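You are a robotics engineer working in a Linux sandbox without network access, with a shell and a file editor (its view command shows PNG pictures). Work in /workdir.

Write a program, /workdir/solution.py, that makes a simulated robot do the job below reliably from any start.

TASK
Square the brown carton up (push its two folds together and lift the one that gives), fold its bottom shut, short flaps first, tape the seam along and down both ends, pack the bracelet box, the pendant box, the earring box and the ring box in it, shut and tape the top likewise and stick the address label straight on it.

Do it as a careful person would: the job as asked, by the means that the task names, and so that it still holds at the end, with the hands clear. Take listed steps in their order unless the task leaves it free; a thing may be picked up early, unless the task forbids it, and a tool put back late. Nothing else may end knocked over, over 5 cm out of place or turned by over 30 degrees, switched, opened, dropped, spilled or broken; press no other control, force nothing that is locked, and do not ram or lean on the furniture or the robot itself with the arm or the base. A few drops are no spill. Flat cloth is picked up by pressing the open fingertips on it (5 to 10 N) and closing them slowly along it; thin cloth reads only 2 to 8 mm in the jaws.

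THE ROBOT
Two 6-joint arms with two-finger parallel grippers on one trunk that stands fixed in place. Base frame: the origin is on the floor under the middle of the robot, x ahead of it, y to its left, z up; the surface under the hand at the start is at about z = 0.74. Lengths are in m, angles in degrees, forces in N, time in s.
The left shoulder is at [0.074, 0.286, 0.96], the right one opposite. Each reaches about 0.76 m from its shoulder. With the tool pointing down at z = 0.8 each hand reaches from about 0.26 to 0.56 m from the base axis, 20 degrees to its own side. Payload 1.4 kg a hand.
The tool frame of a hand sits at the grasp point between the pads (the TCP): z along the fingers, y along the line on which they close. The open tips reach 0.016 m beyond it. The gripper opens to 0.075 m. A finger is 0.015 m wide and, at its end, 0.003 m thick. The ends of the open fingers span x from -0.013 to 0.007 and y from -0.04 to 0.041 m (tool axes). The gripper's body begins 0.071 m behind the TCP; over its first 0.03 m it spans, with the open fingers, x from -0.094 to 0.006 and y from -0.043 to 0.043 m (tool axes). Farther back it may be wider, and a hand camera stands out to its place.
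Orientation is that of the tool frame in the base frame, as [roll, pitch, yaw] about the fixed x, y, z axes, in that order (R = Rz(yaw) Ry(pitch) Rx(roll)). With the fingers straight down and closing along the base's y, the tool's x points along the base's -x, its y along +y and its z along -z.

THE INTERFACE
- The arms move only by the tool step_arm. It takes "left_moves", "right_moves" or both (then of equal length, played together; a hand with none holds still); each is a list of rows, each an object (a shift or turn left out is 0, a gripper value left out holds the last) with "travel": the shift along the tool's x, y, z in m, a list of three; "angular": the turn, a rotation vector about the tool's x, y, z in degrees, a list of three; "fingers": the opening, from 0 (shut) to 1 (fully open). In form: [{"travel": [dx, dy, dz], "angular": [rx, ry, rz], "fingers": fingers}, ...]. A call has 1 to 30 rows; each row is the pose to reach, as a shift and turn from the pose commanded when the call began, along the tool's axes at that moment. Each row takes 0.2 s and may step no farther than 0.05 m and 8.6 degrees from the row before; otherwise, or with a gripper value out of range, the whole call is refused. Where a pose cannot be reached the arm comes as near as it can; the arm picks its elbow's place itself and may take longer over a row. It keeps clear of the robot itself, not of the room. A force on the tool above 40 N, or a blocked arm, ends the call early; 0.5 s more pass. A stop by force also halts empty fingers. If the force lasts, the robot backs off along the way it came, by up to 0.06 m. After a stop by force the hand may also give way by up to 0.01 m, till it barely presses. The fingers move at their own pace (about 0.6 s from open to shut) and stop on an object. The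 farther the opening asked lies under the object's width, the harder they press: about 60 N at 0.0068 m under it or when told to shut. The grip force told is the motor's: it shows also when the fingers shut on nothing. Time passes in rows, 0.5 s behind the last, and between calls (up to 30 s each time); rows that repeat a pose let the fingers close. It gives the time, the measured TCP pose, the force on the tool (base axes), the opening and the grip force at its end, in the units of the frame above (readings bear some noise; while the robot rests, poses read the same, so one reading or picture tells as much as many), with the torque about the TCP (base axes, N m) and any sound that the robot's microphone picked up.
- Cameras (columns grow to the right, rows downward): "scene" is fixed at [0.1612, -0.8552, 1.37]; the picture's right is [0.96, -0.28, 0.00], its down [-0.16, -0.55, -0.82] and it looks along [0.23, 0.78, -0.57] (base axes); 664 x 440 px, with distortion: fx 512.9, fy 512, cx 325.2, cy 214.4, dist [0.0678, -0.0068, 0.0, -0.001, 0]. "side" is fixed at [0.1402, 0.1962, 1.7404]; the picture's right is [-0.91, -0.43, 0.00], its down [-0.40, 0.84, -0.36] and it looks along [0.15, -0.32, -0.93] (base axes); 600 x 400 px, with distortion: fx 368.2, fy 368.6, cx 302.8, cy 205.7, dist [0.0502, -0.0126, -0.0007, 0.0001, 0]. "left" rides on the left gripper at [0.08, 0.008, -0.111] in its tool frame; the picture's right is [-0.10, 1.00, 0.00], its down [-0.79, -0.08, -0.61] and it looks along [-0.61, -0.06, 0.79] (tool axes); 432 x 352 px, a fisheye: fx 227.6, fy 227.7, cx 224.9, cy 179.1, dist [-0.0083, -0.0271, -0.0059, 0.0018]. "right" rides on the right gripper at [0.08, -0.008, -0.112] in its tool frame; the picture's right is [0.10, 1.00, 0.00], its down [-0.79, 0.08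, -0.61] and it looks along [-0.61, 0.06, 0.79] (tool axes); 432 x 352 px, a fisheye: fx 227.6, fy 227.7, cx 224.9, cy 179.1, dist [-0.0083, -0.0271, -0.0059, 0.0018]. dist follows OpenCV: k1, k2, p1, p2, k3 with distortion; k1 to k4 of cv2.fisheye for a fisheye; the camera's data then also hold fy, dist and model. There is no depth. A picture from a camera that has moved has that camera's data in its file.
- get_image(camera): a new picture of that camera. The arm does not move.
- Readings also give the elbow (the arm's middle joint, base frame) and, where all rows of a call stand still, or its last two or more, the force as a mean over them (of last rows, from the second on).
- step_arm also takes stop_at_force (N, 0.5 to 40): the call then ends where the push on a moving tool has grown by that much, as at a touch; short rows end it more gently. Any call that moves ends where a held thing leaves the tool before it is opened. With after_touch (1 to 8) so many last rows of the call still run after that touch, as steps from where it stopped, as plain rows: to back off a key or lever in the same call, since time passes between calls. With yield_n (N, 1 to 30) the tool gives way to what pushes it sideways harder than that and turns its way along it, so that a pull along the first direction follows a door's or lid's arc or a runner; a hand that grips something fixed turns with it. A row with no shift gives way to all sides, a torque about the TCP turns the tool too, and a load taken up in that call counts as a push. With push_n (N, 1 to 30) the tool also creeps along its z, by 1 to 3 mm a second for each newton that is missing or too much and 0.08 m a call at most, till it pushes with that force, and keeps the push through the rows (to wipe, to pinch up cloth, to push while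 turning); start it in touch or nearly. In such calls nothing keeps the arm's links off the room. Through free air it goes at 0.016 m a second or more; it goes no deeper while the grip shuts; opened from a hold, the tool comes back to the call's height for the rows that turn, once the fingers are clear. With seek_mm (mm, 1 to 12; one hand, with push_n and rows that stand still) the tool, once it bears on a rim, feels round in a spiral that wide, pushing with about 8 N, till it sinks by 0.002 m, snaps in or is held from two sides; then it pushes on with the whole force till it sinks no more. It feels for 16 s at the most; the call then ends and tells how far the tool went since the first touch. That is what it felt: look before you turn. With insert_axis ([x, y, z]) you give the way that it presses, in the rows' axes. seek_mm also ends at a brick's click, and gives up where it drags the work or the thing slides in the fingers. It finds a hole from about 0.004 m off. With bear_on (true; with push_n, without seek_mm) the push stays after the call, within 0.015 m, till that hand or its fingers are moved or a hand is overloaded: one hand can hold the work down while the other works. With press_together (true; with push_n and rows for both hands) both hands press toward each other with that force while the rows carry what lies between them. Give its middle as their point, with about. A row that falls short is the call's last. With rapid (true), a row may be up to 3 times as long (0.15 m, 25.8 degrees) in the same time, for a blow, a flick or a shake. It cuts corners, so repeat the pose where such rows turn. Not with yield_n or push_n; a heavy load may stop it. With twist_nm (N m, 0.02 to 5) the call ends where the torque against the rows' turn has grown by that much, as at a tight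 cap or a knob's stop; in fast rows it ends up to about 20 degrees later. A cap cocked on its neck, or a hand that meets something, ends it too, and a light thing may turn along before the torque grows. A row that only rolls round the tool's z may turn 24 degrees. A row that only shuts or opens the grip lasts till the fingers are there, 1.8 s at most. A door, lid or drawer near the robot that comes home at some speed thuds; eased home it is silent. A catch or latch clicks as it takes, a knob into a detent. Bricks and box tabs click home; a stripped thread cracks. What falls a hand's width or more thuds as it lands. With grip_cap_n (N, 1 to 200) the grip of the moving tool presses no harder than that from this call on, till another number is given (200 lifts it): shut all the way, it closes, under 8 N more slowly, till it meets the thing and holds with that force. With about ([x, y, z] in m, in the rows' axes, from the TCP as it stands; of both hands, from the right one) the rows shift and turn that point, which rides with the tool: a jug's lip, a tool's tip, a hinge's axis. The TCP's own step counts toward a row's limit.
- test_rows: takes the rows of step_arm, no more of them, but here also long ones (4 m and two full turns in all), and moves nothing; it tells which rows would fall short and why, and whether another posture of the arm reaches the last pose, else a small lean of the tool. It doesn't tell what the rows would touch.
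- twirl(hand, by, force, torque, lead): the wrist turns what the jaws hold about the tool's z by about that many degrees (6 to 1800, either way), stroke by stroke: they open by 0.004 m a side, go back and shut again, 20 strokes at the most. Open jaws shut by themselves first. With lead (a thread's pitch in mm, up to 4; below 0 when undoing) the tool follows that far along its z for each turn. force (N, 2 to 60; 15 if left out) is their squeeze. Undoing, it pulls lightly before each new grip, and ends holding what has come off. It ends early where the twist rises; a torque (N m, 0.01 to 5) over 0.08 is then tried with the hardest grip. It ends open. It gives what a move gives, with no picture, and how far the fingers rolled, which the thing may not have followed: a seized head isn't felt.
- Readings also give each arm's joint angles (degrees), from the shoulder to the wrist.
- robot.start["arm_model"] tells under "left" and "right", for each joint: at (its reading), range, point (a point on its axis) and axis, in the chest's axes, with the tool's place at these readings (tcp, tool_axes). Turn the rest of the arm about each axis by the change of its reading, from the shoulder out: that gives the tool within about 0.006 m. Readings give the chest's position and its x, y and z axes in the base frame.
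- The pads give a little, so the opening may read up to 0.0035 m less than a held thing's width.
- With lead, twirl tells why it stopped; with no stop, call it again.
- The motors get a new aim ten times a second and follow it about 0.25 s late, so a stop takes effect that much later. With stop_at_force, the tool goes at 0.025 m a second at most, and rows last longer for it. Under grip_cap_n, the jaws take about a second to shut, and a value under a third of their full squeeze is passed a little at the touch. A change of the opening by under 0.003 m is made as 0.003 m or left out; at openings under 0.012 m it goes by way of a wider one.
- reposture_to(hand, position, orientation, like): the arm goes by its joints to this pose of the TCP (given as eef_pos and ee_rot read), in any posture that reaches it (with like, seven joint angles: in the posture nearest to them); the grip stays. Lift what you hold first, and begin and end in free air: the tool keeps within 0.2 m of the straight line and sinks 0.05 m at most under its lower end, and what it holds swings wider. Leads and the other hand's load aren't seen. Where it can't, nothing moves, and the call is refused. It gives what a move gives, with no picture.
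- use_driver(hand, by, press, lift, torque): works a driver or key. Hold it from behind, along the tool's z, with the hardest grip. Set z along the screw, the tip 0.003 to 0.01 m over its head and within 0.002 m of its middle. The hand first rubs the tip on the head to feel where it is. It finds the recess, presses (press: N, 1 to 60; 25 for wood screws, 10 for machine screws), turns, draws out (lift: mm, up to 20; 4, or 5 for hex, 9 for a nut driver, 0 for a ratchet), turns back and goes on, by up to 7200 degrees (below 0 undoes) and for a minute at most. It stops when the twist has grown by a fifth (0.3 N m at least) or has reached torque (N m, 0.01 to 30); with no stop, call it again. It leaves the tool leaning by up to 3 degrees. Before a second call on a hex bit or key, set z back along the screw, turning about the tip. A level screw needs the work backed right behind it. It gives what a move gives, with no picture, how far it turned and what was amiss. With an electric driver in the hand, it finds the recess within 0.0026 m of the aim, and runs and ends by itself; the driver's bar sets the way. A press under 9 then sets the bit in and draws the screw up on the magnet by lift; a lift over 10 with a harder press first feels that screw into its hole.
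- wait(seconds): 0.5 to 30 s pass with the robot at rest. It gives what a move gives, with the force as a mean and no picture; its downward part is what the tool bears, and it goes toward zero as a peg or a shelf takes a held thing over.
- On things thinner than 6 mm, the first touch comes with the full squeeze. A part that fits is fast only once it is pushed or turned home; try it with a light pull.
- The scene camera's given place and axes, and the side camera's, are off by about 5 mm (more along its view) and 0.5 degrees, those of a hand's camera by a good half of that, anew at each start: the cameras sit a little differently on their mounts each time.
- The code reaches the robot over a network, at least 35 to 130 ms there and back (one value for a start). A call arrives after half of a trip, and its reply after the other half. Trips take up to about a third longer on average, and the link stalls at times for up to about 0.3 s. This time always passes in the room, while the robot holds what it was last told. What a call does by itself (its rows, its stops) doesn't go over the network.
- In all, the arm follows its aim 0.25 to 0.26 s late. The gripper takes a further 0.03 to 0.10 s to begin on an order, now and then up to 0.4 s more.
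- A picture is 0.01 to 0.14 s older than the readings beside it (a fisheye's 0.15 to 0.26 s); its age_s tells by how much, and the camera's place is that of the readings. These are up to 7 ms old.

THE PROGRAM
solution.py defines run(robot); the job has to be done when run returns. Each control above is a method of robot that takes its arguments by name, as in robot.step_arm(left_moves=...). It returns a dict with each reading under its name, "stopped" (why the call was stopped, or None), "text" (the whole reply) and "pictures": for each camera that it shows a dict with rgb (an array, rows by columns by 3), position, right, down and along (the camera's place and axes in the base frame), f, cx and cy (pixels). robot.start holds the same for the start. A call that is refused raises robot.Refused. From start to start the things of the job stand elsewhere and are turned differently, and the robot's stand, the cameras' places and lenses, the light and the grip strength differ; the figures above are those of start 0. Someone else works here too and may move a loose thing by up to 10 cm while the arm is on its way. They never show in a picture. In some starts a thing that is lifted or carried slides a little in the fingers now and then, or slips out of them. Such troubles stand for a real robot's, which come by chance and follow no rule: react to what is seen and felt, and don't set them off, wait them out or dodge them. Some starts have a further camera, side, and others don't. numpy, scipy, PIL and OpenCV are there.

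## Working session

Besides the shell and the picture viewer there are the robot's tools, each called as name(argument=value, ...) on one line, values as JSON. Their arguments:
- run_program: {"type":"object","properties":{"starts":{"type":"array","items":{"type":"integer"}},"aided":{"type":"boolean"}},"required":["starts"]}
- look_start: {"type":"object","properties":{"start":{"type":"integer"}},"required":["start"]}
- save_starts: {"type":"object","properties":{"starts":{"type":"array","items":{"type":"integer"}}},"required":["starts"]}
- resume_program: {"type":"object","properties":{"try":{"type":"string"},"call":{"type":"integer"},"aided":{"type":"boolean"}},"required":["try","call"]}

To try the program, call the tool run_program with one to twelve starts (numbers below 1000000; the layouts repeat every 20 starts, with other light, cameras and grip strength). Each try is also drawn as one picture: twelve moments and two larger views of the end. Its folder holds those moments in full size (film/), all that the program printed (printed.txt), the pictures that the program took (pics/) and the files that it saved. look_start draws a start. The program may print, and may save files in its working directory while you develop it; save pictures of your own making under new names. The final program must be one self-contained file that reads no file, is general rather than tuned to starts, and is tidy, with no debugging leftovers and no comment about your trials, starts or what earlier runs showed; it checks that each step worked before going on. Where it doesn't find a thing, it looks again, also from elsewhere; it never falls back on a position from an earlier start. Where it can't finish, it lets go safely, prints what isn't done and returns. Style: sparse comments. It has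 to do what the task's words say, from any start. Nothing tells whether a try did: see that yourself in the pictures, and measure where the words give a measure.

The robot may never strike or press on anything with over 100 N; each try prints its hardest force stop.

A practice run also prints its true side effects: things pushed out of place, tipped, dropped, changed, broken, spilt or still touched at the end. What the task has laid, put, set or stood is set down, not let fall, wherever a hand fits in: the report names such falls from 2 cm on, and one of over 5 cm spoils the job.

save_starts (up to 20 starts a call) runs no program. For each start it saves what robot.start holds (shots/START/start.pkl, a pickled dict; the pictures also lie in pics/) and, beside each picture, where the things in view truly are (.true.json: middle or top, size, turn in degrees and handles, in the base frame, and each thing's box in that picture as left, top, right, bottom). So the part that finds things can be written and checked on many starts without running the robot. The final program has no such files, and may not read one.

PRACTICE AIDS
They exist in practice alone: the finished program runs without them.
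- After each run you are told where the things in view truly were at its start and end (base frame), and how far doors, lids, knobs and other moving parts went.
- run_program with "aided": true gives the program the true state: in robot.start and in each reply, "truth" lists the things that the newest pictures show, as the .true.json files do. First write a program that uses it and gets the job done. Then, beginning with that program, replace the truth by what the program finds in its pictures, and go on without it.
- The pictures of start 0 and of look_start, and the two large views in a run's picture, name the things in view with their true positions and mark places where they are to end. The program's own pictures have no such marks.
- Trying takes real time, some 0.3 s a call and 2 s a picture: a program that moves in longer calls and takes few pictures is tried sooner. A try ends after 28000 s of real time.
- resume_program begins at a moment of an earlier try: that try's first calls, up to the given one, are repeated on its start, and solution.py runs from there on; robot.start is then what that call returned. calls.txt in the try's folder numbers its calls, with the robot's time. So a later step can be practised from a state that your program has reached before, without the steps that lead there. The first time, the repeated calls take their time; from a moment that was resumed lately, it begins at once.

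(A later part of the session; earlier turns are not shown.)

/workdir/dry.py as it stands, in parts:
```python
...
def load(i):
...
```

run_program(starts=[62,63,64,65,66,67,68,69,70,71], aided=false)

```text
start 62: the program ran to its end; ended at 1378 s after 918 calls; force stops 1, the hardest at 40 N; side effects: none; picture: runs/083_start62/film.png
truly, at the start (base frame, m): brown carton middle [0.318, -0.079, 0.742], turned -108.0 degrees; bracelet box middle [0.496, -0.176, 0.753], turned 27.0 degrees; brown carton inside top [0.278, -0.066, 0.813], turned -108.0 degrees; pendant box middle [0.208, 0.223, 0.755], turned -54.0 degrees; earring box middle [0.356, 0.223, 0.754], turned -62.0 degrees; ring box middle [0.274, 0.103, 0.759], turned -108.0 degrees; address label middle [0.485, 0.142, 0.815], turned -94.0 degrees; brown carton left bottom flap middle [0.251, -0.026, 0.748], turned to 0.0 degrees (shut 90.0, open 0.0); brown carton front bottom flap middle [0.238, -0.053, 0.742], turned to 0.0 degrees (shut 90.0, open 0.0); brown carton left wall middle [0.327, -0.05, 0.748], turned to 2.0 degrees (shut 90.0, open 0.0); brown carton back bottom flap middle [0.195, -0.186, 0.751], turned to 0.0 degrees (shut 90.0, open 0.0); brown carton back wall middle [0.275, -0.212, 0.751], turned to 178.0 degrees (shut 90.0, open 0.0); brown carton left top flap middle [0.403, -0.075, 0.748], turned to 0.0 degrees (shut 90.0, open 0.0); brown carton front top flap middle [0.397, -0.105, 0.742], turned to 0.0 degrees (shut 90.0, open 0.0); brown carton right bottom flap middle [0.189, -0.216, 0.744], turned to -0.0 degrees (shut 90.0, open 0.0); brown carton right wall middle [0.265, -0.241, 0.744], turned to 2.0 degrees (shut 90.0, open 0.0)
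truly, at the end (base frame, m): brown carton middle [0.447, -0.111, 0.79], turned -40.0 degrees; address label middle [0.429, -0.133, 0.84], turned -126.0 degrees; care box middle [0.325, 0.505, 0.755], turned -90.0 degrees; red tape gun middle [0.363, -0.456, 0.769], turned 14.0 degrees; label feeder middle [0.518, 0.14, 0.777], turned -93.0 degrees; brown carton back wall middle [0.357, -0.223, 0.79], turned to 91.0 degrees (shut 90.0, open 0.0); brown carton back top flap middle [0.38, -0.195, 0.838], turned to 89.8 degrees (shut 90.0, open 0.0)
truly, parts that move: brown carton left bottom flap turns from 90 (shut) to 0 (open) degrees: 0 at the start, 0 to 128.5 on the way, 89.7 at the end; brown carton front bottom flap turns from 90 (shut) to 0 (open) degrees: 0 at the start, -2.1 to 90.3 on the way, 90 at the end; brown carton left wall turns from 90 (shut) to 0 (open) degrees: 2 at the start, 2 to 135 on the way, 89 at the end; brown carton back bottom flap turns from 90 (shut) to 0 (open) degrees: 0 at the start, -1.4 to 90.3 on the way, 90 at the end; brown carton back wall turns from 90 (shut) to 0 (open) degrees: 178 at the start, 45 to 178 on the way, 91 at the end; brown carton left top flap turns from 90 (shut) to 0 (open) degrees: 0 at the start, -6.5 to 135.1 on the way, 90 at the end; brown carton front top flap turns from 90 (shut) to 0 (open) degrees: 0 at the start, -1.8 to 90.3 on the way, 90.3 at the end; brown carton right bottom flap turns from 90 (shut) to 0 (open) degrees: -0 at the start, -0.1 to 145.3 on the way, 89.7 at the end
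square: the bracelet box was missed
The carton is packed, taped and labelled.

start 63: the program ran to its end; ended at 1373 s after 922 calls; force stops 0; side effects: none; picture: runs/083_start63/film.png
truly, at the start (base frame, m): bracelet box middle [0.587, -0.077, 0.753], turned -92.0 degrees; brown carton inside top [0.313, -0.152, 0.813], turned -97.0 degrees; pendant box middle [0.275, 0.18, 0.755], turned 67.0 degrees; earring box middle [0.352, 0.04, 0.754], turned -28.0 degrees; ring box middle [0.262, 0.01, 0.759], turned -89.0 degrees; address label middle [0.529, 0.102, 0.815], turned -71.0 degrees; brown carton back wall middle [0.338, -0.296, 0.751], turned to 178.0 degrees (shut 90.0, open 0.0); brown carton back bottom flap middle [0.255, -0.285, 0.751], turned to 0.0 degrees (shut 90.0, open 0.0); brown carton right wall middle [0.334, -0.326, 0.744], turned to 2.0 degrees (shut 90.0, open 0.0); brown carton back top flap middle [0.421, -0.306, 0.751], turned to 0.0 degrees (shut 90.0, open 0.0); brown carton right bottom flap middle [0.255, -0.316, 0.744], turned to -0.0 degrees (shut 90.0, open 0.0); brown carton right top flap middle [0.413, -0.335, 0.744], turned to -0.0 degrees (shut 90.0, open 0.0); brown carton left wall middle [0.359, -0.127, 0.748], turned to 2.0 degrees (shut 90.0, open 0.0); brown carton front bottom flap middle [0.272, -0.147, 0.742], turned to 0.0 degrees (shut 90.0, open 0.0); brown carton front top flap middle [0.438, -0.167, 0.742], turned to 0.0 degrees (shut 90.0, open 0.0); brown carton left bottom flap middle [0.279, -0.117, 0.748], turned to 0.0 degrees (shut 90.0, open 0.0)
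truly, at the end (base frame, m): brown carton middle [0.444, -0.112, 0.79], turned -40.0 degrees; address label middle [0.415, -0.153, 0.84], turned -133.0 degrees; care box middle [0.375, 0.455, 0.755], turned -90.0 degrees; red tape gun middle [0.419, -0.506, 0.769], turned 3.0 degrees; label feeder middle [0.56, 0.112, 0.777], turned -71.0 degrees; brown carton back wall middle [0.354, -0.223, 0.79], turned to 90.8 degrees (shut 90.0, open 0.0); brown carton back top flap middle [0.377, -0.196, 0.838], turned to 89.7 degrees (shut 90.0, open 0.0)
truly, parts that move: brown carton back wall turns from 90 (shut) to 0 (open) degrees: 178 at the start, 45 to 178 on the way, 90.8 at the end; brown carton back bottom flap turns from 90 (shut) to 0 (open) degrees: 0 at the start, -2.1 to 90.3 on the way, 89.9 at the end; brown carton right wall turns from 90 (shut) to 0 (open) degrees: 2 at the start, 2 to 135 on the way, 89.2 at the end; brown carton back top flap turns from 90 (shut) to 0 (open) degrees: 0 at the start, -2.3 to 90.2 on the way, 89.7 at the end; brown carton right bottom flap turns from 90 (shut) to 0 (open) degrees: -0 at the start, -0.1 to 145 on the way, 89.7 at the end; brown carton right top flap turns from 90 (shut) to 0 (open) degrees: -0 at the start, -2.9 to 132.6 on the way, 90 at the end; brown carton left wall turns from 90 (shut) to 0 (open) degrees: 2 at the start, 2 to 135 on the way, 89.2 at the end; brown carton front bottom flap turns from 90 (shut) to 0 (open) degrees: 0 at the start, -2.1 to 90.1 on the way, 90 at the end
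The carton is packed, taped and labelled.

start 64: the program ran to its end; ended at 1356 s after 916 calls; force stops 0; side effects: none; picture: runs/083_start64/film.png
truly, at the start (base frame, m): brown carton middle [0.361, -0.134, 0.742], turned -99.0 degrees; bracelet box middle [0.549, -0.197, 0.753], turned -97.0 degrees; brown carton inside top [0.319, -0.128, 0.813], turned -99.0 degrees; pendant box middle [0.496, 0.187, 0.755], turned -48.0 degrees; earring box middle [0.439, 0.031, 0.754], turned -3.0 degrees; ring box middle [0.339, 0.198, 0.759], turned 134.0 degrees; address label middle [0.534, 0.011, 0.815], turned -83.0 degrees; brown carton back wall middle [0.339, -0.273, 0.751], turned to 178.0 degrees (shut 90.0, open 0.0); brown carton left wall middle [0.365, -0.105, 0.748], turned to 2.0 degrees (shut 90.0, open 0.0); brown carton back bottom flap middle [0.256, -0.259, 0.751], turned to 0.0 degrees (shut 90.0, open 0.0); brown carton front bottom flap middle [0.278, -0.121, 0.742], turned to 0.0 degrees (shut 90.0, open 0.0); brown carton right wall middle [0.334, -0.302, 0.744], turned to 2.0 degrees (shut 90.0, open 0.0); brown carton back top flap middle [0.421, -0.286, 0.751], turned to 0.0 degrees (shut 90.0, open 0.0); brown carton left bottom flap middle [0.287, -0.092, 0.748], turned to 0.0 degrees (shut 90.0, open 0.0); brown carton front top flap middle [0.444, -0.148, 0.742], turned to 0.0 degrees (shut 90.0, open 0.0); brown carton left top flap middle [0.444, -0.117, 0.748], turned to 0.0 degrees (shut 90.0, open 0.0)
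truly, at the end (base frame, m): brown carton middle [0.448, -0.117, 0.79], turned -40.0 degrees; address label middle [0.423, -0.147, 0.84], turned -134.0 degrees; care box middle [0.425, 0.455, 0.755], turned -90.0 degrees; red tape gun middle [0.445, -0.492, 0.769], turned -8.0 degrees; brown carton back wall middle [0.357, -0.229, 0.79], turned to 91.0 degrees (shut 90.0, open 0.0); brown carton back top flap middle [0.38, -0.201, 0.838], turned to 89.8 degrees (shut 90.0, open 0.0)
truly, parts that move: brown carton back wall turns from 90 (shut) to 0 (open) degrees: 178 at the start, 45 to 178 on the way, 91 at the end; brown carton left wall turns from 90 (shut) to 0 (open) degrees: 2 at the start, 2 to 135 on the way, 89 at the end; brown carton back bottom flap turns from 90 (shut) to 0 (open) degrees: 0 at the start, -3.3 to 90.3 on the way, 89.9 at the end; brown carton front bottom flap turns from 90 (shut) to 0 (open) degrees: 0 at the start, -1.8 to 90.4 on the way, 90 at the end; brown carton right wall turns from 90 (shut) to 0 (open) degrees: 2 at the start, 2 to 135 on the way, 89 at the end; brown carton back top flap turns from 90 (shut) to 0 (open) degrees: 0 at the start, -2.1 to 90.3 on the way, 89.8 at the end; brown carton left bottom flap turns from 90 (shut) to 0 (open) degrees: 0 at the start, -2.8 to 136.9 on the way, 89.7 at the end; brown carton front top flap turns from 90 (shut) to 0 (open) degrees: 0 at the start, -2.4 to 90.3 on the way, 90.3 at the end
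The carton is packed, taped and labelled.

start 65: the program ran to its end; ended at 1396 s after 901 calls; force stops 0; side effects: none; picture: runs/083_start65/film.png
truly, at the start (base frame, m): brown carton middle [0.461, -0.123, 0.742], turned -81.0 degrees; bracelet box middle [0.66, -0.25, 0.753], turned -96.0 degrees; brown carton inside top [0.419, -0.13, 0.813], turned -81.0 degrees; pendant box middle [0.452, 0.223, 0.755], turned -17.0 degrees; earring box middle [0.46, 0.118, 0.754], turned 123.0 degrees; ring box middle [0.354, 0.093, 0.759], turned -120.0 degrees; address label middle [0.619, 0.126, 0.815], turned -60.0 degrees; care box middle [0.475, 0.455, 0.755], turned -90.0 degrees; red tape gun middle [0.552, -0.495, 0.769], turned 7.0 degrees; brown carton right bottom flap middle [0.409, -0.303, 0.744], turned to -0.0 degrees (shut 90.0, open 0.0); brown carton back bottom flap middle [0.401, -0.274, 0.751], turned to 0.0 degrees (shut 90.0, open 0.0); brown carton back wall middle [0.483, -0.261, 0.751], turned to 178.0 degrees (shut 90.0, open 0.0); brown carton back top flap middle [0.566, -0.248, 0.751], turned to 0.0 degrees (shut 90.0, open 0.0)
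truly, at the end (base frame, m): brown carton middle [0.473, -0.118, 0.79], turned -42.0 degrees; address label middle [0.449, -0.145, 0.84], turned -134.0 degrees; care box middle [0.475, 0.455, 0.755], turned -90.0 degrees; brown carton back top flap middle [0.403, -0.2, 0.838], turned to 89.8 degrees (shut 90.0, open 0.0); brown carton right top flap middle [0.475, -0.217, 0.834], turned to 90.0 degrees (shut 90.0, open 0.0); brown carton back wall middle [0.379, -0.227, 0.79], turned to 91.0 degrees (shut 90.0, open 0.0); brown carton front top flap middle [0.449, -0.145, 0.838], turned to 90.3 degrees (shut 90.0, open 0.0); brown carton left top flap middle [0.377, -0.128, 0.834], turned to 90.0 degrees (shut 90.0, open 0.0); brown carton right wall middle [0.502, -0.24, 0.79], turned to 89.0 degrees (shut 90.0, open 0.0)
truly, parts that move: brown carton right bottom flap turns from 90 (shut) to 0 (open) degrees: -0 at the start, -0.1 to 146 on the way, 89.7 at the end; brown carton back bottom flap turns from 90 (shut) to 0 (open) degrees: 0 at the start, -1.5 to 90.3 on the way, 90 at the end; brown carton back wall turns from 90 (shut) to 0 (open) degrees: 178 at the start, 45 to 178 on the way, 91 at the end; brown carton back top flap turns from 90 (shut) to 0 (open) degrees: 0 at the start, -3.4 to 90.3 on the way, 89.8 at the end; brown carton left top flap turns from 90 (shut) to 0 (open) degrees: 0 at the start, -1 to 138.3 on the way, 90 at the end; brown carton left wall turns from 90 (shut) to 0 (open) degrees: 2 at the start, 2 to 135 on the way, 89 at the end; brown carton front top flap turns from 90 (shut) to 0 (open) degrees: 0 at the start, -2.4 to 90.3 on the way, 90.3 at the end; brown carton left bottom flap turns from 90 (shut) to 0 (open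) degrees: 0 at the start, -1.2 to 133.8 on the way, 89.7 at the end
The carton is packed, taped and labelled.

start 66: the program ran to its end; ended at 990 s after 619 calls; force stops 0; side effects: none; picture: runs/083_start66/film.png
truly, at the start (base frame, m): brown carton middle [0.465, -0.02, 0.742], turned -90.0 degrees; bracelet box middle [0.647, -0.183, 0.753], turned 74.0 degrees; brown carton inside top [0.423, -0.02, 0.813], turned -90.0 degrees; pendant box middle [0.446, 0.216, 0.755], turned -179.0 degrees; earring box middle [0.628, 0.05, 0.754], turned -37.0 degrees; ring box middle [0.332, 0.187, 0.759], turned 105.0 degrees; address label middle [0.598, 0.185, 0.815], turned -90.0 degrees; brown carton left bottom flap middle [0.385, 0.01, 0.748], turned to 0.0 degrees (shut 90.0, open 0.0); red tape gun middle [0.499, -0.373, 0.769], turned 5.0 degrees; brown carton left wall middle [0.465, 0.01, 0.748], turned to 2.0 degrees (shut 90.0, open 0.0); brown carton front bottom flap middle [0.381, -0.02, 0.742], turned to 0.0 degrees (shut 90.0, open 0.0); label feeder middle [0.631, 0.185, 0.777], turned -90.0 degrees; brown carton left top flap middle [0.545, 0.01, 0.748], turned to 0.0 degrees (shut 90.0, open 0.0); brown carton front top flap middle [0.549, -0.02, 0.742], turned to 0.0 degrees (shut 90.0, open 0.0); brown carton right bottom flap middle [0.385, -0.19, 0.744], turned to -0.0 degrees (shut 90.0, open 0.0); brown carton right wall middle [0.465, -0.19, 0.744], turned to 2.0 degrees (shut 90.0, open 0.0)
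truly, at the end (base frame, m): brown carton middle [0.482, -0.114, 0.79], turned -65.0 degrees; bracelet box middle [0.439, -0.105, 0.76], turned 117.0 degrees; brown carton inside top [0.417, -0.145, 0.748], turned -65.0 degrees; pendant box middle [0.385, -0.111, 0.762], turned -155.0 degrees; earring box middle [0.702, 0.003, 0.754], turned -37.0 degrees; ring box middle [0.332, 0.187, 0.759], turned 105.0 degrees; address label middle [0.598, 0.185, 0.815], turned -90.0 degrees; brown carton right top flap middle [0.463, -0.24, 0.87], turned to 0.0 degrees (shut 90.0, open 0.0); brown carton back top flap middle [0.355, -0.182, 0.874], turned to -0.6 degrees (shut 90.0, open 0.0); care box middle [0.475, 0.555, 0.755], turned -90.0 degrees; brown carton right wall middle [0.463, -0.24, 0.79], turned to 87.3 degrees (shut 90.0, open 0.0); brown carton front top flap middle [0.483, -0.114, 0.874], turned to -0.9 degrees (shut 90.0, open 0.0); brown carton left top flap middle [0.375, -0.056, 0.87], turned to -0.0 degrees (shut 90.0, open 0.0); red tape gun middle [0.484, -0.489, 0.769], turned 31.0 degrees; brown carton back wall middle [0.356, -0.182, 0.79], turned to 92.7 degrees (shut 90.0, open 0.0); label feeder middle [0.631, 0.185, 0.777], turned -90.0 degrees
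truly, parts that move: brown carton left bottom flap turns from 90 (shut) to 0 (open) degrees: 0 at the start, 0 to 129.4 on the way, 89.8 at the end; brown carton left wall turns from 90 (shut) to 0 (open) degrees: 2 at the start, 2 to 135 on the way, 87.3 at the end; brown carton front bottom flap turns from 90 (shut) to 0 (open) degrees: 0 at the start, -2.3 to 90.1 on the way, 89.9 at the end; brown carton left top flap turns from 90 (shut) to 0 (open) degrees: 0 at the start, 0 to 0 on the way, -0 at the end; brown carton front top flap turns from 90 (shut) to 0 (open) degrees: 0 at the start, -4.7 to 4.2 on the way, -0.9 at the end; brown carton right bottom flap turns from 90 (shut) to 0 (open) degrees: -0 at the start, -0.1 to 151.6 on the way, 89.8 at the end; brown carton right wall turns from 90 (shut) to 0 (open) degrees: 2 at the start, 2 to 135 on the way, 87.3 at the end; brown carton back bottom flap turns from 90 (shut) to 0 (open) degrees: 0 at the start, -1.9 to 90.4 on the way, 90.1 at the end
square: the earring box was missed
pack: the earring box was missed
pack: the earring box was missed
pack: there is no room to move the earring box
pack: there is no room to move the earring box
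pack: there is no room to move the earring box
Stopped, as there is no room to move the earring box. Not done: pack the earring box, pack the ring box, fold the top shut, tape the top, stick the label on, put the tape gun back.

start 67: the program ran to its end; ended at 1399 s after 919 calls; force stops 0; side effects: none; picture: runs/083_start67/film.png
truly, at the start (base frame, m): brown carton middle [0.339, -0.139, 0.742], turned -98.0 degrees; bracelet box middle [0.544, -0.09, 0.753], turned -156.0 degrees; brown carton inside top [0.298, -0.133, 0.813], turned -98.0 degrees; pendant box middle [0.288, 0.217, 0.755], turned -174.0 degrees; earring box middle [0.422, 0.039, 0.754], turned -173.0 degrees; ring box middle [0.311, 0.108, 0.759], turned -140.0 degrees; address label middle [0.501, 0.055, 0.815], turned -90.0 degrees; care box middle [0.375, 0.455, 0.755], turned -90.0 degrees; brown carton left bottom flap middle [0.264, -0.098, 0.748], turned to 0.0 degrees (shut 90.0, open 0.0); brown carton left wall middle [0.344, -0.109, 0.748], turned to 2.0 degrees (shut 90.0, open 0.0); brown carton front bottom flap middle [0.256, -0.128, 0.742], turned to 0.0 degrees (shut 90.0, open 0.0); brown carton back bottom flap middle [0.237, -0.266, 0.751], turned to 0.0 degrees (shut 90.0, open 0.0); brown carton back wall middle [0.32, -0.278, 0.751], turned to 178.0 degrees (shut 90.0, open 0.0); brown carton left top flap middle [0.423, -0.121, 0.748], turned to 0.0 degrees (shut 90.0, open 0.0); brown carton front top flap middle [0.422, -0.151, 0.742], turned to 0.0 degrees (shut 90.0, open 0.0); brown carton right bottom flap middle [0.237, -0.296, 0.744], turned to -0.0 degrees (shut 90.0, open 0.0)
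truly, at the end (base frame, m): brown carton middle [0.451, -0.127, 0.79], turned -38.0 degrees; address label middle [0.43, -0.163, 0.84], turned -132.0 degrees; care box middle [0.375, 0.455, 0.755], turned -90.0 degrees; brown carton back top flap middle [0.386, -0.213, 0.838], turned to 89.8 degrees (shut 90.0, open 0.0); brown carton right top flap middle [0.459, -0.225, 0.834], turned to 90.0 degrees (shut 90.0, open 0.0); red tape gun middle [0.405, -0.458, 0.769], turned 3.0 degrees; brown carton back wall middle [0.363, -0.241, 0.79], turned to 90.9 degrees (shut 90.0, open 0.0); brown carton front top flap middle [0.429, -0.155, 0.838], turned to 90.3 degrees (shut 90.0, open 0.0); brown carton left top flap middle [0.356, -0.142, 0.834], turned to 90.0 degrees (shut 90.0, open 0.0); brown carton right wall middle [0.487, -0.247, 0.79], turned to 89.1 degrees (shut 90.0, open 0.0)
truly, parts that move: brown carton left bottom flap turns from 90 (shut) to 0 (open) degrees: 0 at the start, -1 to 134.2 on the way, 89.7 at the end; brown carton left wall turns from 90 (shut) to 0 (open) degrees: 2 at the start, 2 to 135 on the way, 89.1 at the end; brown carton front bottom flap turns from 90 (shut) to 0 (open) degrees: 0 at the start, -1.6 to 90.3 on the way, 90 at the end; brown carton back bottom flap turns from 90 (shut) to 0 (open) degrees: 0 at the start, -2 to 90.3 on the way, 90 at the end; brown carton back wall turns from 90 (shut) to 0 (open) degrees: 178 at the start, 45 to 178 on the way, 90.9 at the end; brown carton left top flap turns from 90 (shut) to 0 (open) degrees: 0 at the start, -3.1 to 137.6 on the way, 90 at the end; brown carton front top flap turns from 90 (shut) to 0 (open) degrees: 0 at the start, -3.3 to 90.3 on the way, 90.3 at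 the end; brown carton right bottom flap turns from 90 (shut) to 0 (open) degrees: -0 at the start, -0.1 to 146.3 on the way, 89.7 at the end
The carton is packed, taped and labelled.

start 68: the program ran to its end; ended at 1389 s after 926 calls; force stops 0; side effects: none; picture: runs/083_start68/film.png
truly, at the start (base frame, m): bracelet box middle [0.6, -0.24, 0.753], turned -88.0 degrees; brown carton inside top [0.373, -0.17, 0.813], turned -90.0 degrees; pendant box middle [0.588, -0.088, 0.755], turned -180.0 degrees; earring box middle [0.335, 0.187, 0.754], turned 80.0 degrees; ring box middle [0.381, 0.097, 0.759], turned 13.0 degrees; address label middle [0.548, 0.035, 0.815], turned -90.0 degrees; brown carton back bottom flap middle [0.331, -0.31, 0.751], turned to 0.0 degrees (shut 90.0, open 0.0); brown carton right bottom flap middle [0.335, -0.34, 0.744], turned to -0.0 degrees (shut 90.0, open 0.0); brown carton front bottom flap middle [0.331, -0.17, 0.742], turned to 0.0 degrees (shut 90.0, open 0.0); brown carton back wall middle [0.415, -0.31, 0.751], turned to 178.0 degrees (shut 90.0, open 0.0); brown carton left bottom flap middle [0.335, -0.14, 0.748], turned to 0.0 degrees (shut 90.0, open 0.0); brown carton right wall middle [0.415, -0.34, 0.744], turned to 2.0 degrees (shut 90.0, open 0.0); brown carton left wall middle [0.415, -0.14, 0.748], turned to 2.0 degrees (shut 90.0, open 0.0); brown carton back top flap middle [0.499, -0.31, 0.751], turned to 0.0 degrees (shut 90.0, open 0.0); brown carton right top flap middle [0.495, -0.34, 0.744], turned to -0.0 degrees (shut 90.0, open 0.0); brown carton front top flap middle [0.499, -0.17, 0.742], turned to 0.0 degrees (shut 90.0, open 0.0)
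truly, at the end (base frame, m): brown carton middle [0.444, -0.117, 0.79], turned -41.0 degrees; address label middle [0.423, -0.143, 0.84], turned -134.0 degrees; care box middle [0.425, 0.405, 0.755], turned -90.0 degrees; red tape gun middle [0.451, -0.522, 0.769], turned 5.0 degrees; brown carton back wall middle [0.351, -0.227, 0.79], turned to 91.0 degrees (shut 90.0, open 0.0); brown carton back top flap middle [0.375, -0.2, 0.838], turned to 89.8 degrees (shut 90.0, open 0.0)
truly, parts that move: brown carton back bottom flap turns from 90 (shut) to 0 (open) degrees: 0 at the start, -3.1 to 90.3 on the way, 90 at the end; brown carton right bottom flap turns from 90 (shut) to 0 (open) degrees: -0 at the start, -0 to 149.8 on the way, 89.7 at the end; brown carton front bottom flap turns from 90 (shut) to 0 (open) degrees: 0 at the start, -1.8 to 90.4 on the way, 90 at the end; brown carton back wall turns from 90 (shut) to 0 (open) degrees: 178 at the start, 45 to 178 on the way, 91 at the end; brown carton left bottom flap turns from 90 (shut) to 0 (open) degrees: 0 at the start, -5.2 to 131.1 on the way, 89.7 at the end; brown carton right wall turns from 90 (shut) to 0 (open) degrees: 2 at the start, 2 to 135 on the way, 89 at the end; brown carton left wall turns from 90 (shut) to 0 (open) degrees: 2 at the start, 2 to 135 on the way, 89 at the end; brown carton back top flap turns from 90 (shut) to 0 (open) degrees: 0 at the start, -2.6 to 90.3 on the way, 89.8 at the end
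The carton is packed, taped and labelled.

start 69: the program ran to its end; ended at 1584 s after 1049 calls; force stops 0; side effects: none; picture: runs/083_start69/film.png
truly, at the start (base frame, m): brown carton middle [0.382, -0.043, 0.742], turned -99.0 degrees; bracelet box middle [0.537, -0.121, 0.753], turned -98.0 degrees; brown carton inside top [0.34, -0.037, 0.813], turned -99.0 degrees; pendant box middle [0.326, 0.285, 0.755], turned -139.0 degrees; earring box middle [0.567, -0.006, 0.754], turned -116.0 degrees; ring box middle [0.275, 0.166, 0.759], turned -162.0 degrees; address label middle [0.478, 0.196, 0.815], turned -88.0 degrees; brown carton back bottom flap middle [0.278, -0.169, 0.751], turned to 0.0 degrees (shut 90.0, open 0.0); brown carton back wall middle [0.361, -0.182, 0.751], turned to 178.0 degrees (shut 90.0, open 0.0); brown carton front bottom flap middle [0.299, -0.031, 0.742], turned to 0.0 degrees (shut 90.0, open 0.0); brown carton left bottom flap middle [0.307, -0.002, 0.748], turned to 0.0 degrees (shut 90.0, open 0.0); brown carton left wall middle [0.386, -0.014, 0.748], turned to 2.0 degrees (shut 90.0, open 0.0); brown carton back top flap middle [0.444, -0.194, 0.751], turned to 0.0 degrees (shut 90.0, open 0.0); brown carton front top flap middle [0.465, -0.056, 0.742], turned to 0.0 degrees (shut 90.0, open 0.0); brown carton left top flap middle [0.465, -0.026, 0.748], turned to 0.0 degrees (shut 90.0, open 0.0); label feeder middle [0.511, 0.198, 0.777], turned -88.0 degrees
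truly, at the end (base frame, m): brown carton middle [0.447, -0.119, 0.79], turned -39.0 degrees; address label middle [0.424, -0.15, 0.841], turned -129.0 degrees; care box middle [0.375, 0.555, 0.755], turned -90.0 degrees; label feeder middle [0.511, 0.198, 0.777], turned -88.0 degrees; brown carton back top flap middle [0.377, -0.201, 0.838], turned to 89.8 degrees (shut 90.0, open 0.0); brown carton right top flap middle [0.452, -0.216, 0.834], turned to 90.0 degrees (shut 90.0, open 0.0); red tape gun middle [0.385, -0.405, 0.769], turned -1.0 degrees; brown carton back wall middle [0.355, -0.229, 0.79], turned to 89.4 degrees (shut 90.0, open 0.0); brown carton front top flap middle [0.424, -0.147, 0.838], turned to 90.3 degrees (shut 90.0, open 0.0); brown carton right wall middle [0.479, -0.239, 0.79], turned to 90.6 degrees (shut 90.0, open 0.0); brown carton left top flap middle [0.35, -0.132, 0.834], turned to 90.0 degrees (shut 90.0, open 0.0)
truly, parts that move: brown carton back bottom flap turns from 90 (shut) to 0 (open) degrees: 0 at the start, -1.5 to 90.3 on the way, 90 at the end; brown carton back wall turns from 90 (shut) to 0 (open) degrees: 178 at the start, 45 to 178 on the way, 89.4 at the end; brown carton front bottom flap turns from 90 (shut) to 0 (open) degrees: 0 at the start, -2.5 to 90.3 on the way, 90 at the end; brown carton left bottom flap turns from 90 (shut) to 0 (open) degrees: 0 at the start, 0 to 129 on the way, 89.7 at the end; brown carton left wall turns from 90 (shut) to 0 (open) degrees: 2 at the start, 2 to 135 on the way, 90.6 at the end; brown carton back top flap turns from 90 (shut) to 0 (open) degrees: 0 at the start, -2.9 to 90.3 on the way, 89.8 at the end; brown carton front top flap turns from 90 (shut) to 0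 (open) degrees: 0 at the start, -3.3 to 90.3 on the way, 90.3 at the end; brown carton left top flap turns from 90 (shut) to 0 (open) degrees: 0 at the start, 0 to 128.9 on the way, 90 at the end
fold_far_flap: the flap does not fold
The carton is packed, taped and labelled.

start 70: the program ran to its end; ended at 1367 s after 913 calls; force stops 0; side effects: none; picture: runs/083_start70/film.png
truly, at the start (base frame, m): brown carton middle [0.341, -0.158, 0.742], turned -94.0 degrees; bracelet box middle [0.536, -0.262, 0.753], turned 118.0 degrees; brown carton inside top [0.299, -0.155, 0.813], turned -94.0 degrees; pendant box middle [0.284, 0.085, 0.755], turned 54.0 degrees; earring box middle [0.391, 0.112, 0.754], turned -40.0 degrees; ring box middle [0.236, -0.021, 0.759], turned -162.0 degrees; address label middle [0.511, 0.008, 0.815], turned -94.0 degrees; care box middle [0.375, 0.405, 0.755], turned -90.0 degrees; brown carton back wall middle [0.331, -0.298, 0.751], turned to 178.0 degrees (shut 90.0, open 0.0); brown carton right wall middle [0.328, -0.328, 0.744], turned to 2.0 degrees (shut 90.0, open 0.0); brown carton back top flap middle [0.414, -0.304, 0.751], turned to 0.0 degrees (shut 90.0, open 0.0); brown carton right top flap middle [0.408, -0.334, 0.744], turned to -0.0 degrees (shut 90.0, open 0.0); brown carton back bottom flap middle [0.247, -0.291, 0.751], turned to 0.0 degrees (shut 90.0, open 0.0); brown carton right bottom flap middle [0.249, -0.322, 0.744], turned to -0.0 degrees (shut 90.0, open 0.0); brown carton front top flap middle [0.425, -0.165, 0.742], turned to 0.0 degrees (shut 90.0, open 0.0); red tape gun middle [0.42, -0.563, 0.769], turned 16.0 degrees
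truly, at the end (base frame, m): brown carton middle [0.448, -0.112, 0.79], turned -37.0 degrees; address label middle [0.427, -0.136, 0.84], turned -129.0 degrees; care box middle [0.375, 0.405, 0.755], turned -90.0 degrees; brown carton back top flap middle [0.384, -0.199, 0.838], turned to 89.7 degrees (shut 90.0, open 0.0); brown carton right top flap middle [0.457, -0.211, 0.834], turned to 90.0 degrees (shut 90.0, open 0.0); brown carton back wall middle [0.362, -0.228, 0.79], turned to 91.0 degrees (shut 90.0, open 0.0); brown carton front top flap middle [0.426, -0.14, 0.838], turned to 90.3 degrees (shut 90.0, open 0.0); brown carton left top flap middle [0.353, -0.129, 0.834], turned to 90.0 degrees (shut 90.0, open 0.0); red tape gun middle [0.422, -0.565, 0.769], turned 16.0 degrees; brown carton right wall middle [0.486, -0.232, 0.79], turned to 89.0 degrees (shut 90.0, open 0.0)
truly, parts that move: brown carton back wall turns from 90 (shut) to 0 (open) degrees: 178 at the start, 45 to 178 on the way, 91 at the end; brown carton right wall turns from 90 (shut) to 0 (open) degrees: 2 at the start, 2 to 135 on the way, 89 at the end; brown carton back top flap turns from 90 (shut) to 0 (open) degrees: 0 at the start, -2.5 to 90.2 on the way, 89.7 at the end; brown carton right top flap turns from 90 (shut) to 0 (open) degrees: -0 at the start, -4.1 to 132.7 on the way, 90 at the end; brown carton back bottom flap turns from 90 (shut) to 0 (open) degrees: 0 at the start, -3.4 to 90.3 on the way, 90 at the end; brown carton right bottom flap turns from 90 (shut) to 0 (open) degrees: -0 at the start, -0.3 to 153.1 on the way, 89.7 at the end; brown carton front top flap turns from 90 (shut) to 0 (open) degrees: 0 at the start, -3.3 to 90.3 on the way, 90.3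 at the end; brown carton left wall turns from 90 (shut) to 0 (open) degrees: 2 at the start, 2 to 135 on the way, 89 at the end
The carton is packed, taped and labelled.

start 71: the program ran to its end; ended at 1599 s after 1041 calls; force stops 0; side effects: none; picture: runs/083_start71/film.png
truly, at the start (base frame, m): brown carton middle [0.415, -0.17, 0.742], turned -90.0 degrees; bracelet box middle [0.599, -0.145, 0.753], turned -96.0 degrees; brown carton inside top [0.373, -0.17, 0.813], turned -90.0 degrees; pendant box middle [0.306, 0.123, 0.755], turned -33.0 degrees; earring box middle [0.414, 0.147, 0.754], turned -12.0 degrees; ring box middle [0.305, -0.039, 0.759], turned -9.0 degrees; address label middle [0.548, 0.035, 0.815], turned -90.0 degrees; brown carton back bottom flap middle [0.331, -0.31, 0.751], turned to 0.0 degrees (shut 90.0, open 0.0); brown carton back wall middle [0.415, -0.31, 0.751], turned to 178.0 degrees (shut 90.0, open 0.0); brown carton right bottom flap middle [0.335, -0.34, 0.744], turned to -0.0 degrees (shut 90.0, open 0.0); brown carton front bottom flap middle [0.331, -0.17, 0.742], turned to 0.0 degrees (shut 90.0, open 0.0); brown carton right wall middle [0.415, -0.34, 0.744], turned to 2.0 degrees (shut 90.0, open 0.0); brown carton left bottom flap middle [0.335, -0.14, 0.748], turned to 0.0 degrees (shut 90.0, open 0.0); brown carton left wall middle [0.415, -0.14, 0.748], turned to 2.0 degrees (shut 90.0, open 0.0); care box middle [0.425, 0.405, 0.755], turned -90.0 degrees; brown carton back top flap middle [0.499, -0.31, 0.751], turned to 0.0 degrees (shut 90.0, open 0.0)
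truly, at the end (base frame, m): brown carton middle [0.459, -0.124, 0.79], turned -39.0 degrees; address label middle [0.434, -0.158, 0.84], turned -130.0 degrees; care box middle [0.425, 0.405, 0.755], turned -90.0 degrees; red tape gun middle [0.447, -0.527, 0.769], turned 5.0 degrees; brown carton back wall middle [0.367, -0.235, 0.79], turned to 90.2 degrees (shut 90.0, open 0.0); brown carton back top flap middle [0.39, -0.208, 0.838], turned to 89.8 degrees (shut 90.0, open 0.0); brown carton right top flap middle [0.464, -0.222, 0.834], turned to 90.0 degrees (shut 90.0, open 0.0)
truly, parts that move: brown carton back bottom flap turns from 90 (shut) to 0 (open) degrees: 0 at the start, -2.8 to 90.4 on the way, 90 at the end; brown carton back wall turns from 90 (shut) to 0 (open) degrees: 178 at the start, 45 to 178 on the way, 90.2 at the end; brown carton right bottom flap turns from 90 (shut) to 0 (open) degrees: -0 at the start, -0.2 to 150.6 on the way, 89.7 at the end; brown carton front bottom flap turns from 90 (shut) to 0 (open) degrees: 0 at the start, -2.6 to 90.3 on the way, 90 at the end; brown carton right wall turns from 90 (shut) to 0 (open) degrees: 2 at the start, 2 to 135 on the way, 89.8 at the end; brown carton left bottom flap turns from 90 (shut) to 0 (open) degrees: 0 at the start, -2.8 to 134.3 on the way, 89.7 at the end; brown carton left wall turns from 90 (shut) to 0 (open) degrees: 2 at the start, 2 to 135 on the way, 89.8 at the end; brown carton back top flap turns from 90 (shut) to 0 (open) degrees: 0 at the start, -3.3 to 90.4 on the way, 89.8 at the end
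tape: right hand out of reach, approached as far as the arm can
The carton is packed, taped and labelled.
```

```bash
cd /workdir; cp solution.py /tmp/solution_083.py; md5sum solution.py; ls runs/083_start62 runs/083_start62/film; ls runs/083_start62/pics | tail -5; ls runs/083_start62/pics | wc -l
```

```text
0fb2dfdcaca30d2b5bd096063730f96a  solution.py
runs/083_start62:
calls.txt
film
film.png
pics
printed.txt
solution.py

runs/083_start62/film:
00_0s.png
01_306s.png
02_489s.png
03_727s.png
04_801s.png
05_907s.png
06_934s.png
07_1102s.png
08_1139s.png
09_1297s.png
10_1360s.png
11_1378s.png
939_right.png
949_scene.json
949_scene.png
950_right.json
950_right.png
500
```

View /workdir/runs/083_start62/film.png

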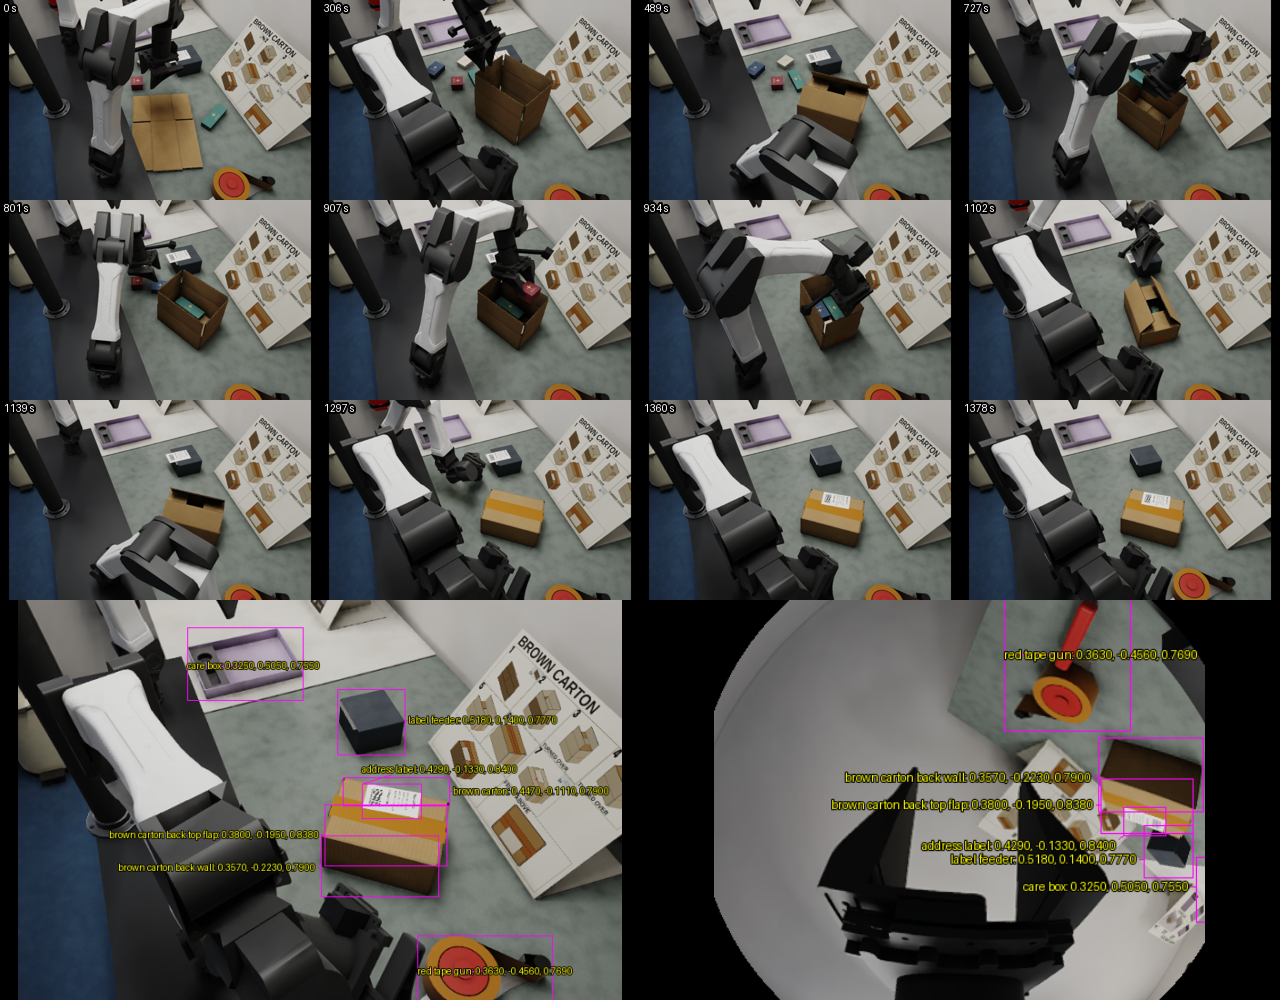

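```bash
cd /workdir; timeout 40 python3 - <<'E'
import glob,json,os
import numpy as np
from PIL import Image,ImageDraw
mid={62:(0.405,-0.167),63:(0.402,-0.168),64:(0.405,-0.173),65:(0.428,-0.172),66:(0.42,-0.148),67:(0.41,-0.184),68:(0.40,-0.172),69:(0.403,-0.174),70:(0.407,-0.17),71:(0.415,-0.18)}
def crop(f,p,half,size):
    j=json.load(open(f[:-4]+'.json')); d=np.array(p)-j['position']; z=d@j['along']
    u=j['cx']+j['f']*(d@j['right'])/z; v=j['cy']+j['f']*(d@j['down'])/z; h=half*j['f']/z
    return Image.open(f).convert('RGB').crop((int(u-h),int(v-h),int(u+h),int(v+h))).resize((size,size),Image.LANCZOS)
S=380; M=Image.new('RGB',(5*S,2*S))
for i,s in enumerate(mid):
    fs=sorted(glob.glob(f'runs/083_start{s}/pics/*_scene.png'),key=lambda f:int(os.path.basename(f).split('_')[0]))
    im=crop(fs[-1],(*mid[s],0.8),0.16,S); ImageDraw.Draw(im).text((4,4),f'{s} {os.path.basename(fs[-1])}',fill='yellow'); M.paste(im,(i%5*S,i//5*S))
M.save('/tmp/end083.png')
S=376; M=Image.new('RGB',(5*S,4*306))
for i,s in enumerate(mid):
    for k,h in enumerate(('left','right')):
        fs=sorted(glob.glob(f'runs/083_start{s}/pics/*_{h}.png'),key=lambda f:int(os.path.basename(f).split('_')[0]))
        best=None
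        last=int(os.path.basename(fs[-1]).split('_')[0])
        for f in fs[-14:]:
            j=json.load(open(f[:-4]+'.json')); d=np.array((*mid[s],0.8))-j['position']; z=d@j['along']/np.linalg.norm(d)
            n=int(os.path.basename(f).split('_')[0])
            ax=np.array((np.cos(np.radians(-40)),np.sin(np.radians(-40)),0))
            sc=abs(d@ax)/np.linalg.norm(d)+(z>0.65)+(n>last-(75 if h=='left' else 110))
            if best is None or sc>best[0]: best=(sc,f)
        im=Image.open(best[1]).convert('RGB').resize((S,306)); ImageDraw.Draw(im).text((4,4),f'{s} {os.path.basename(best[1])}',fill='yellow'); M.paste(im,(i%5*S,(i//5*2+k)*306))
M.save('/tmp/ends083.png')
E
```

```text
(no output)
```

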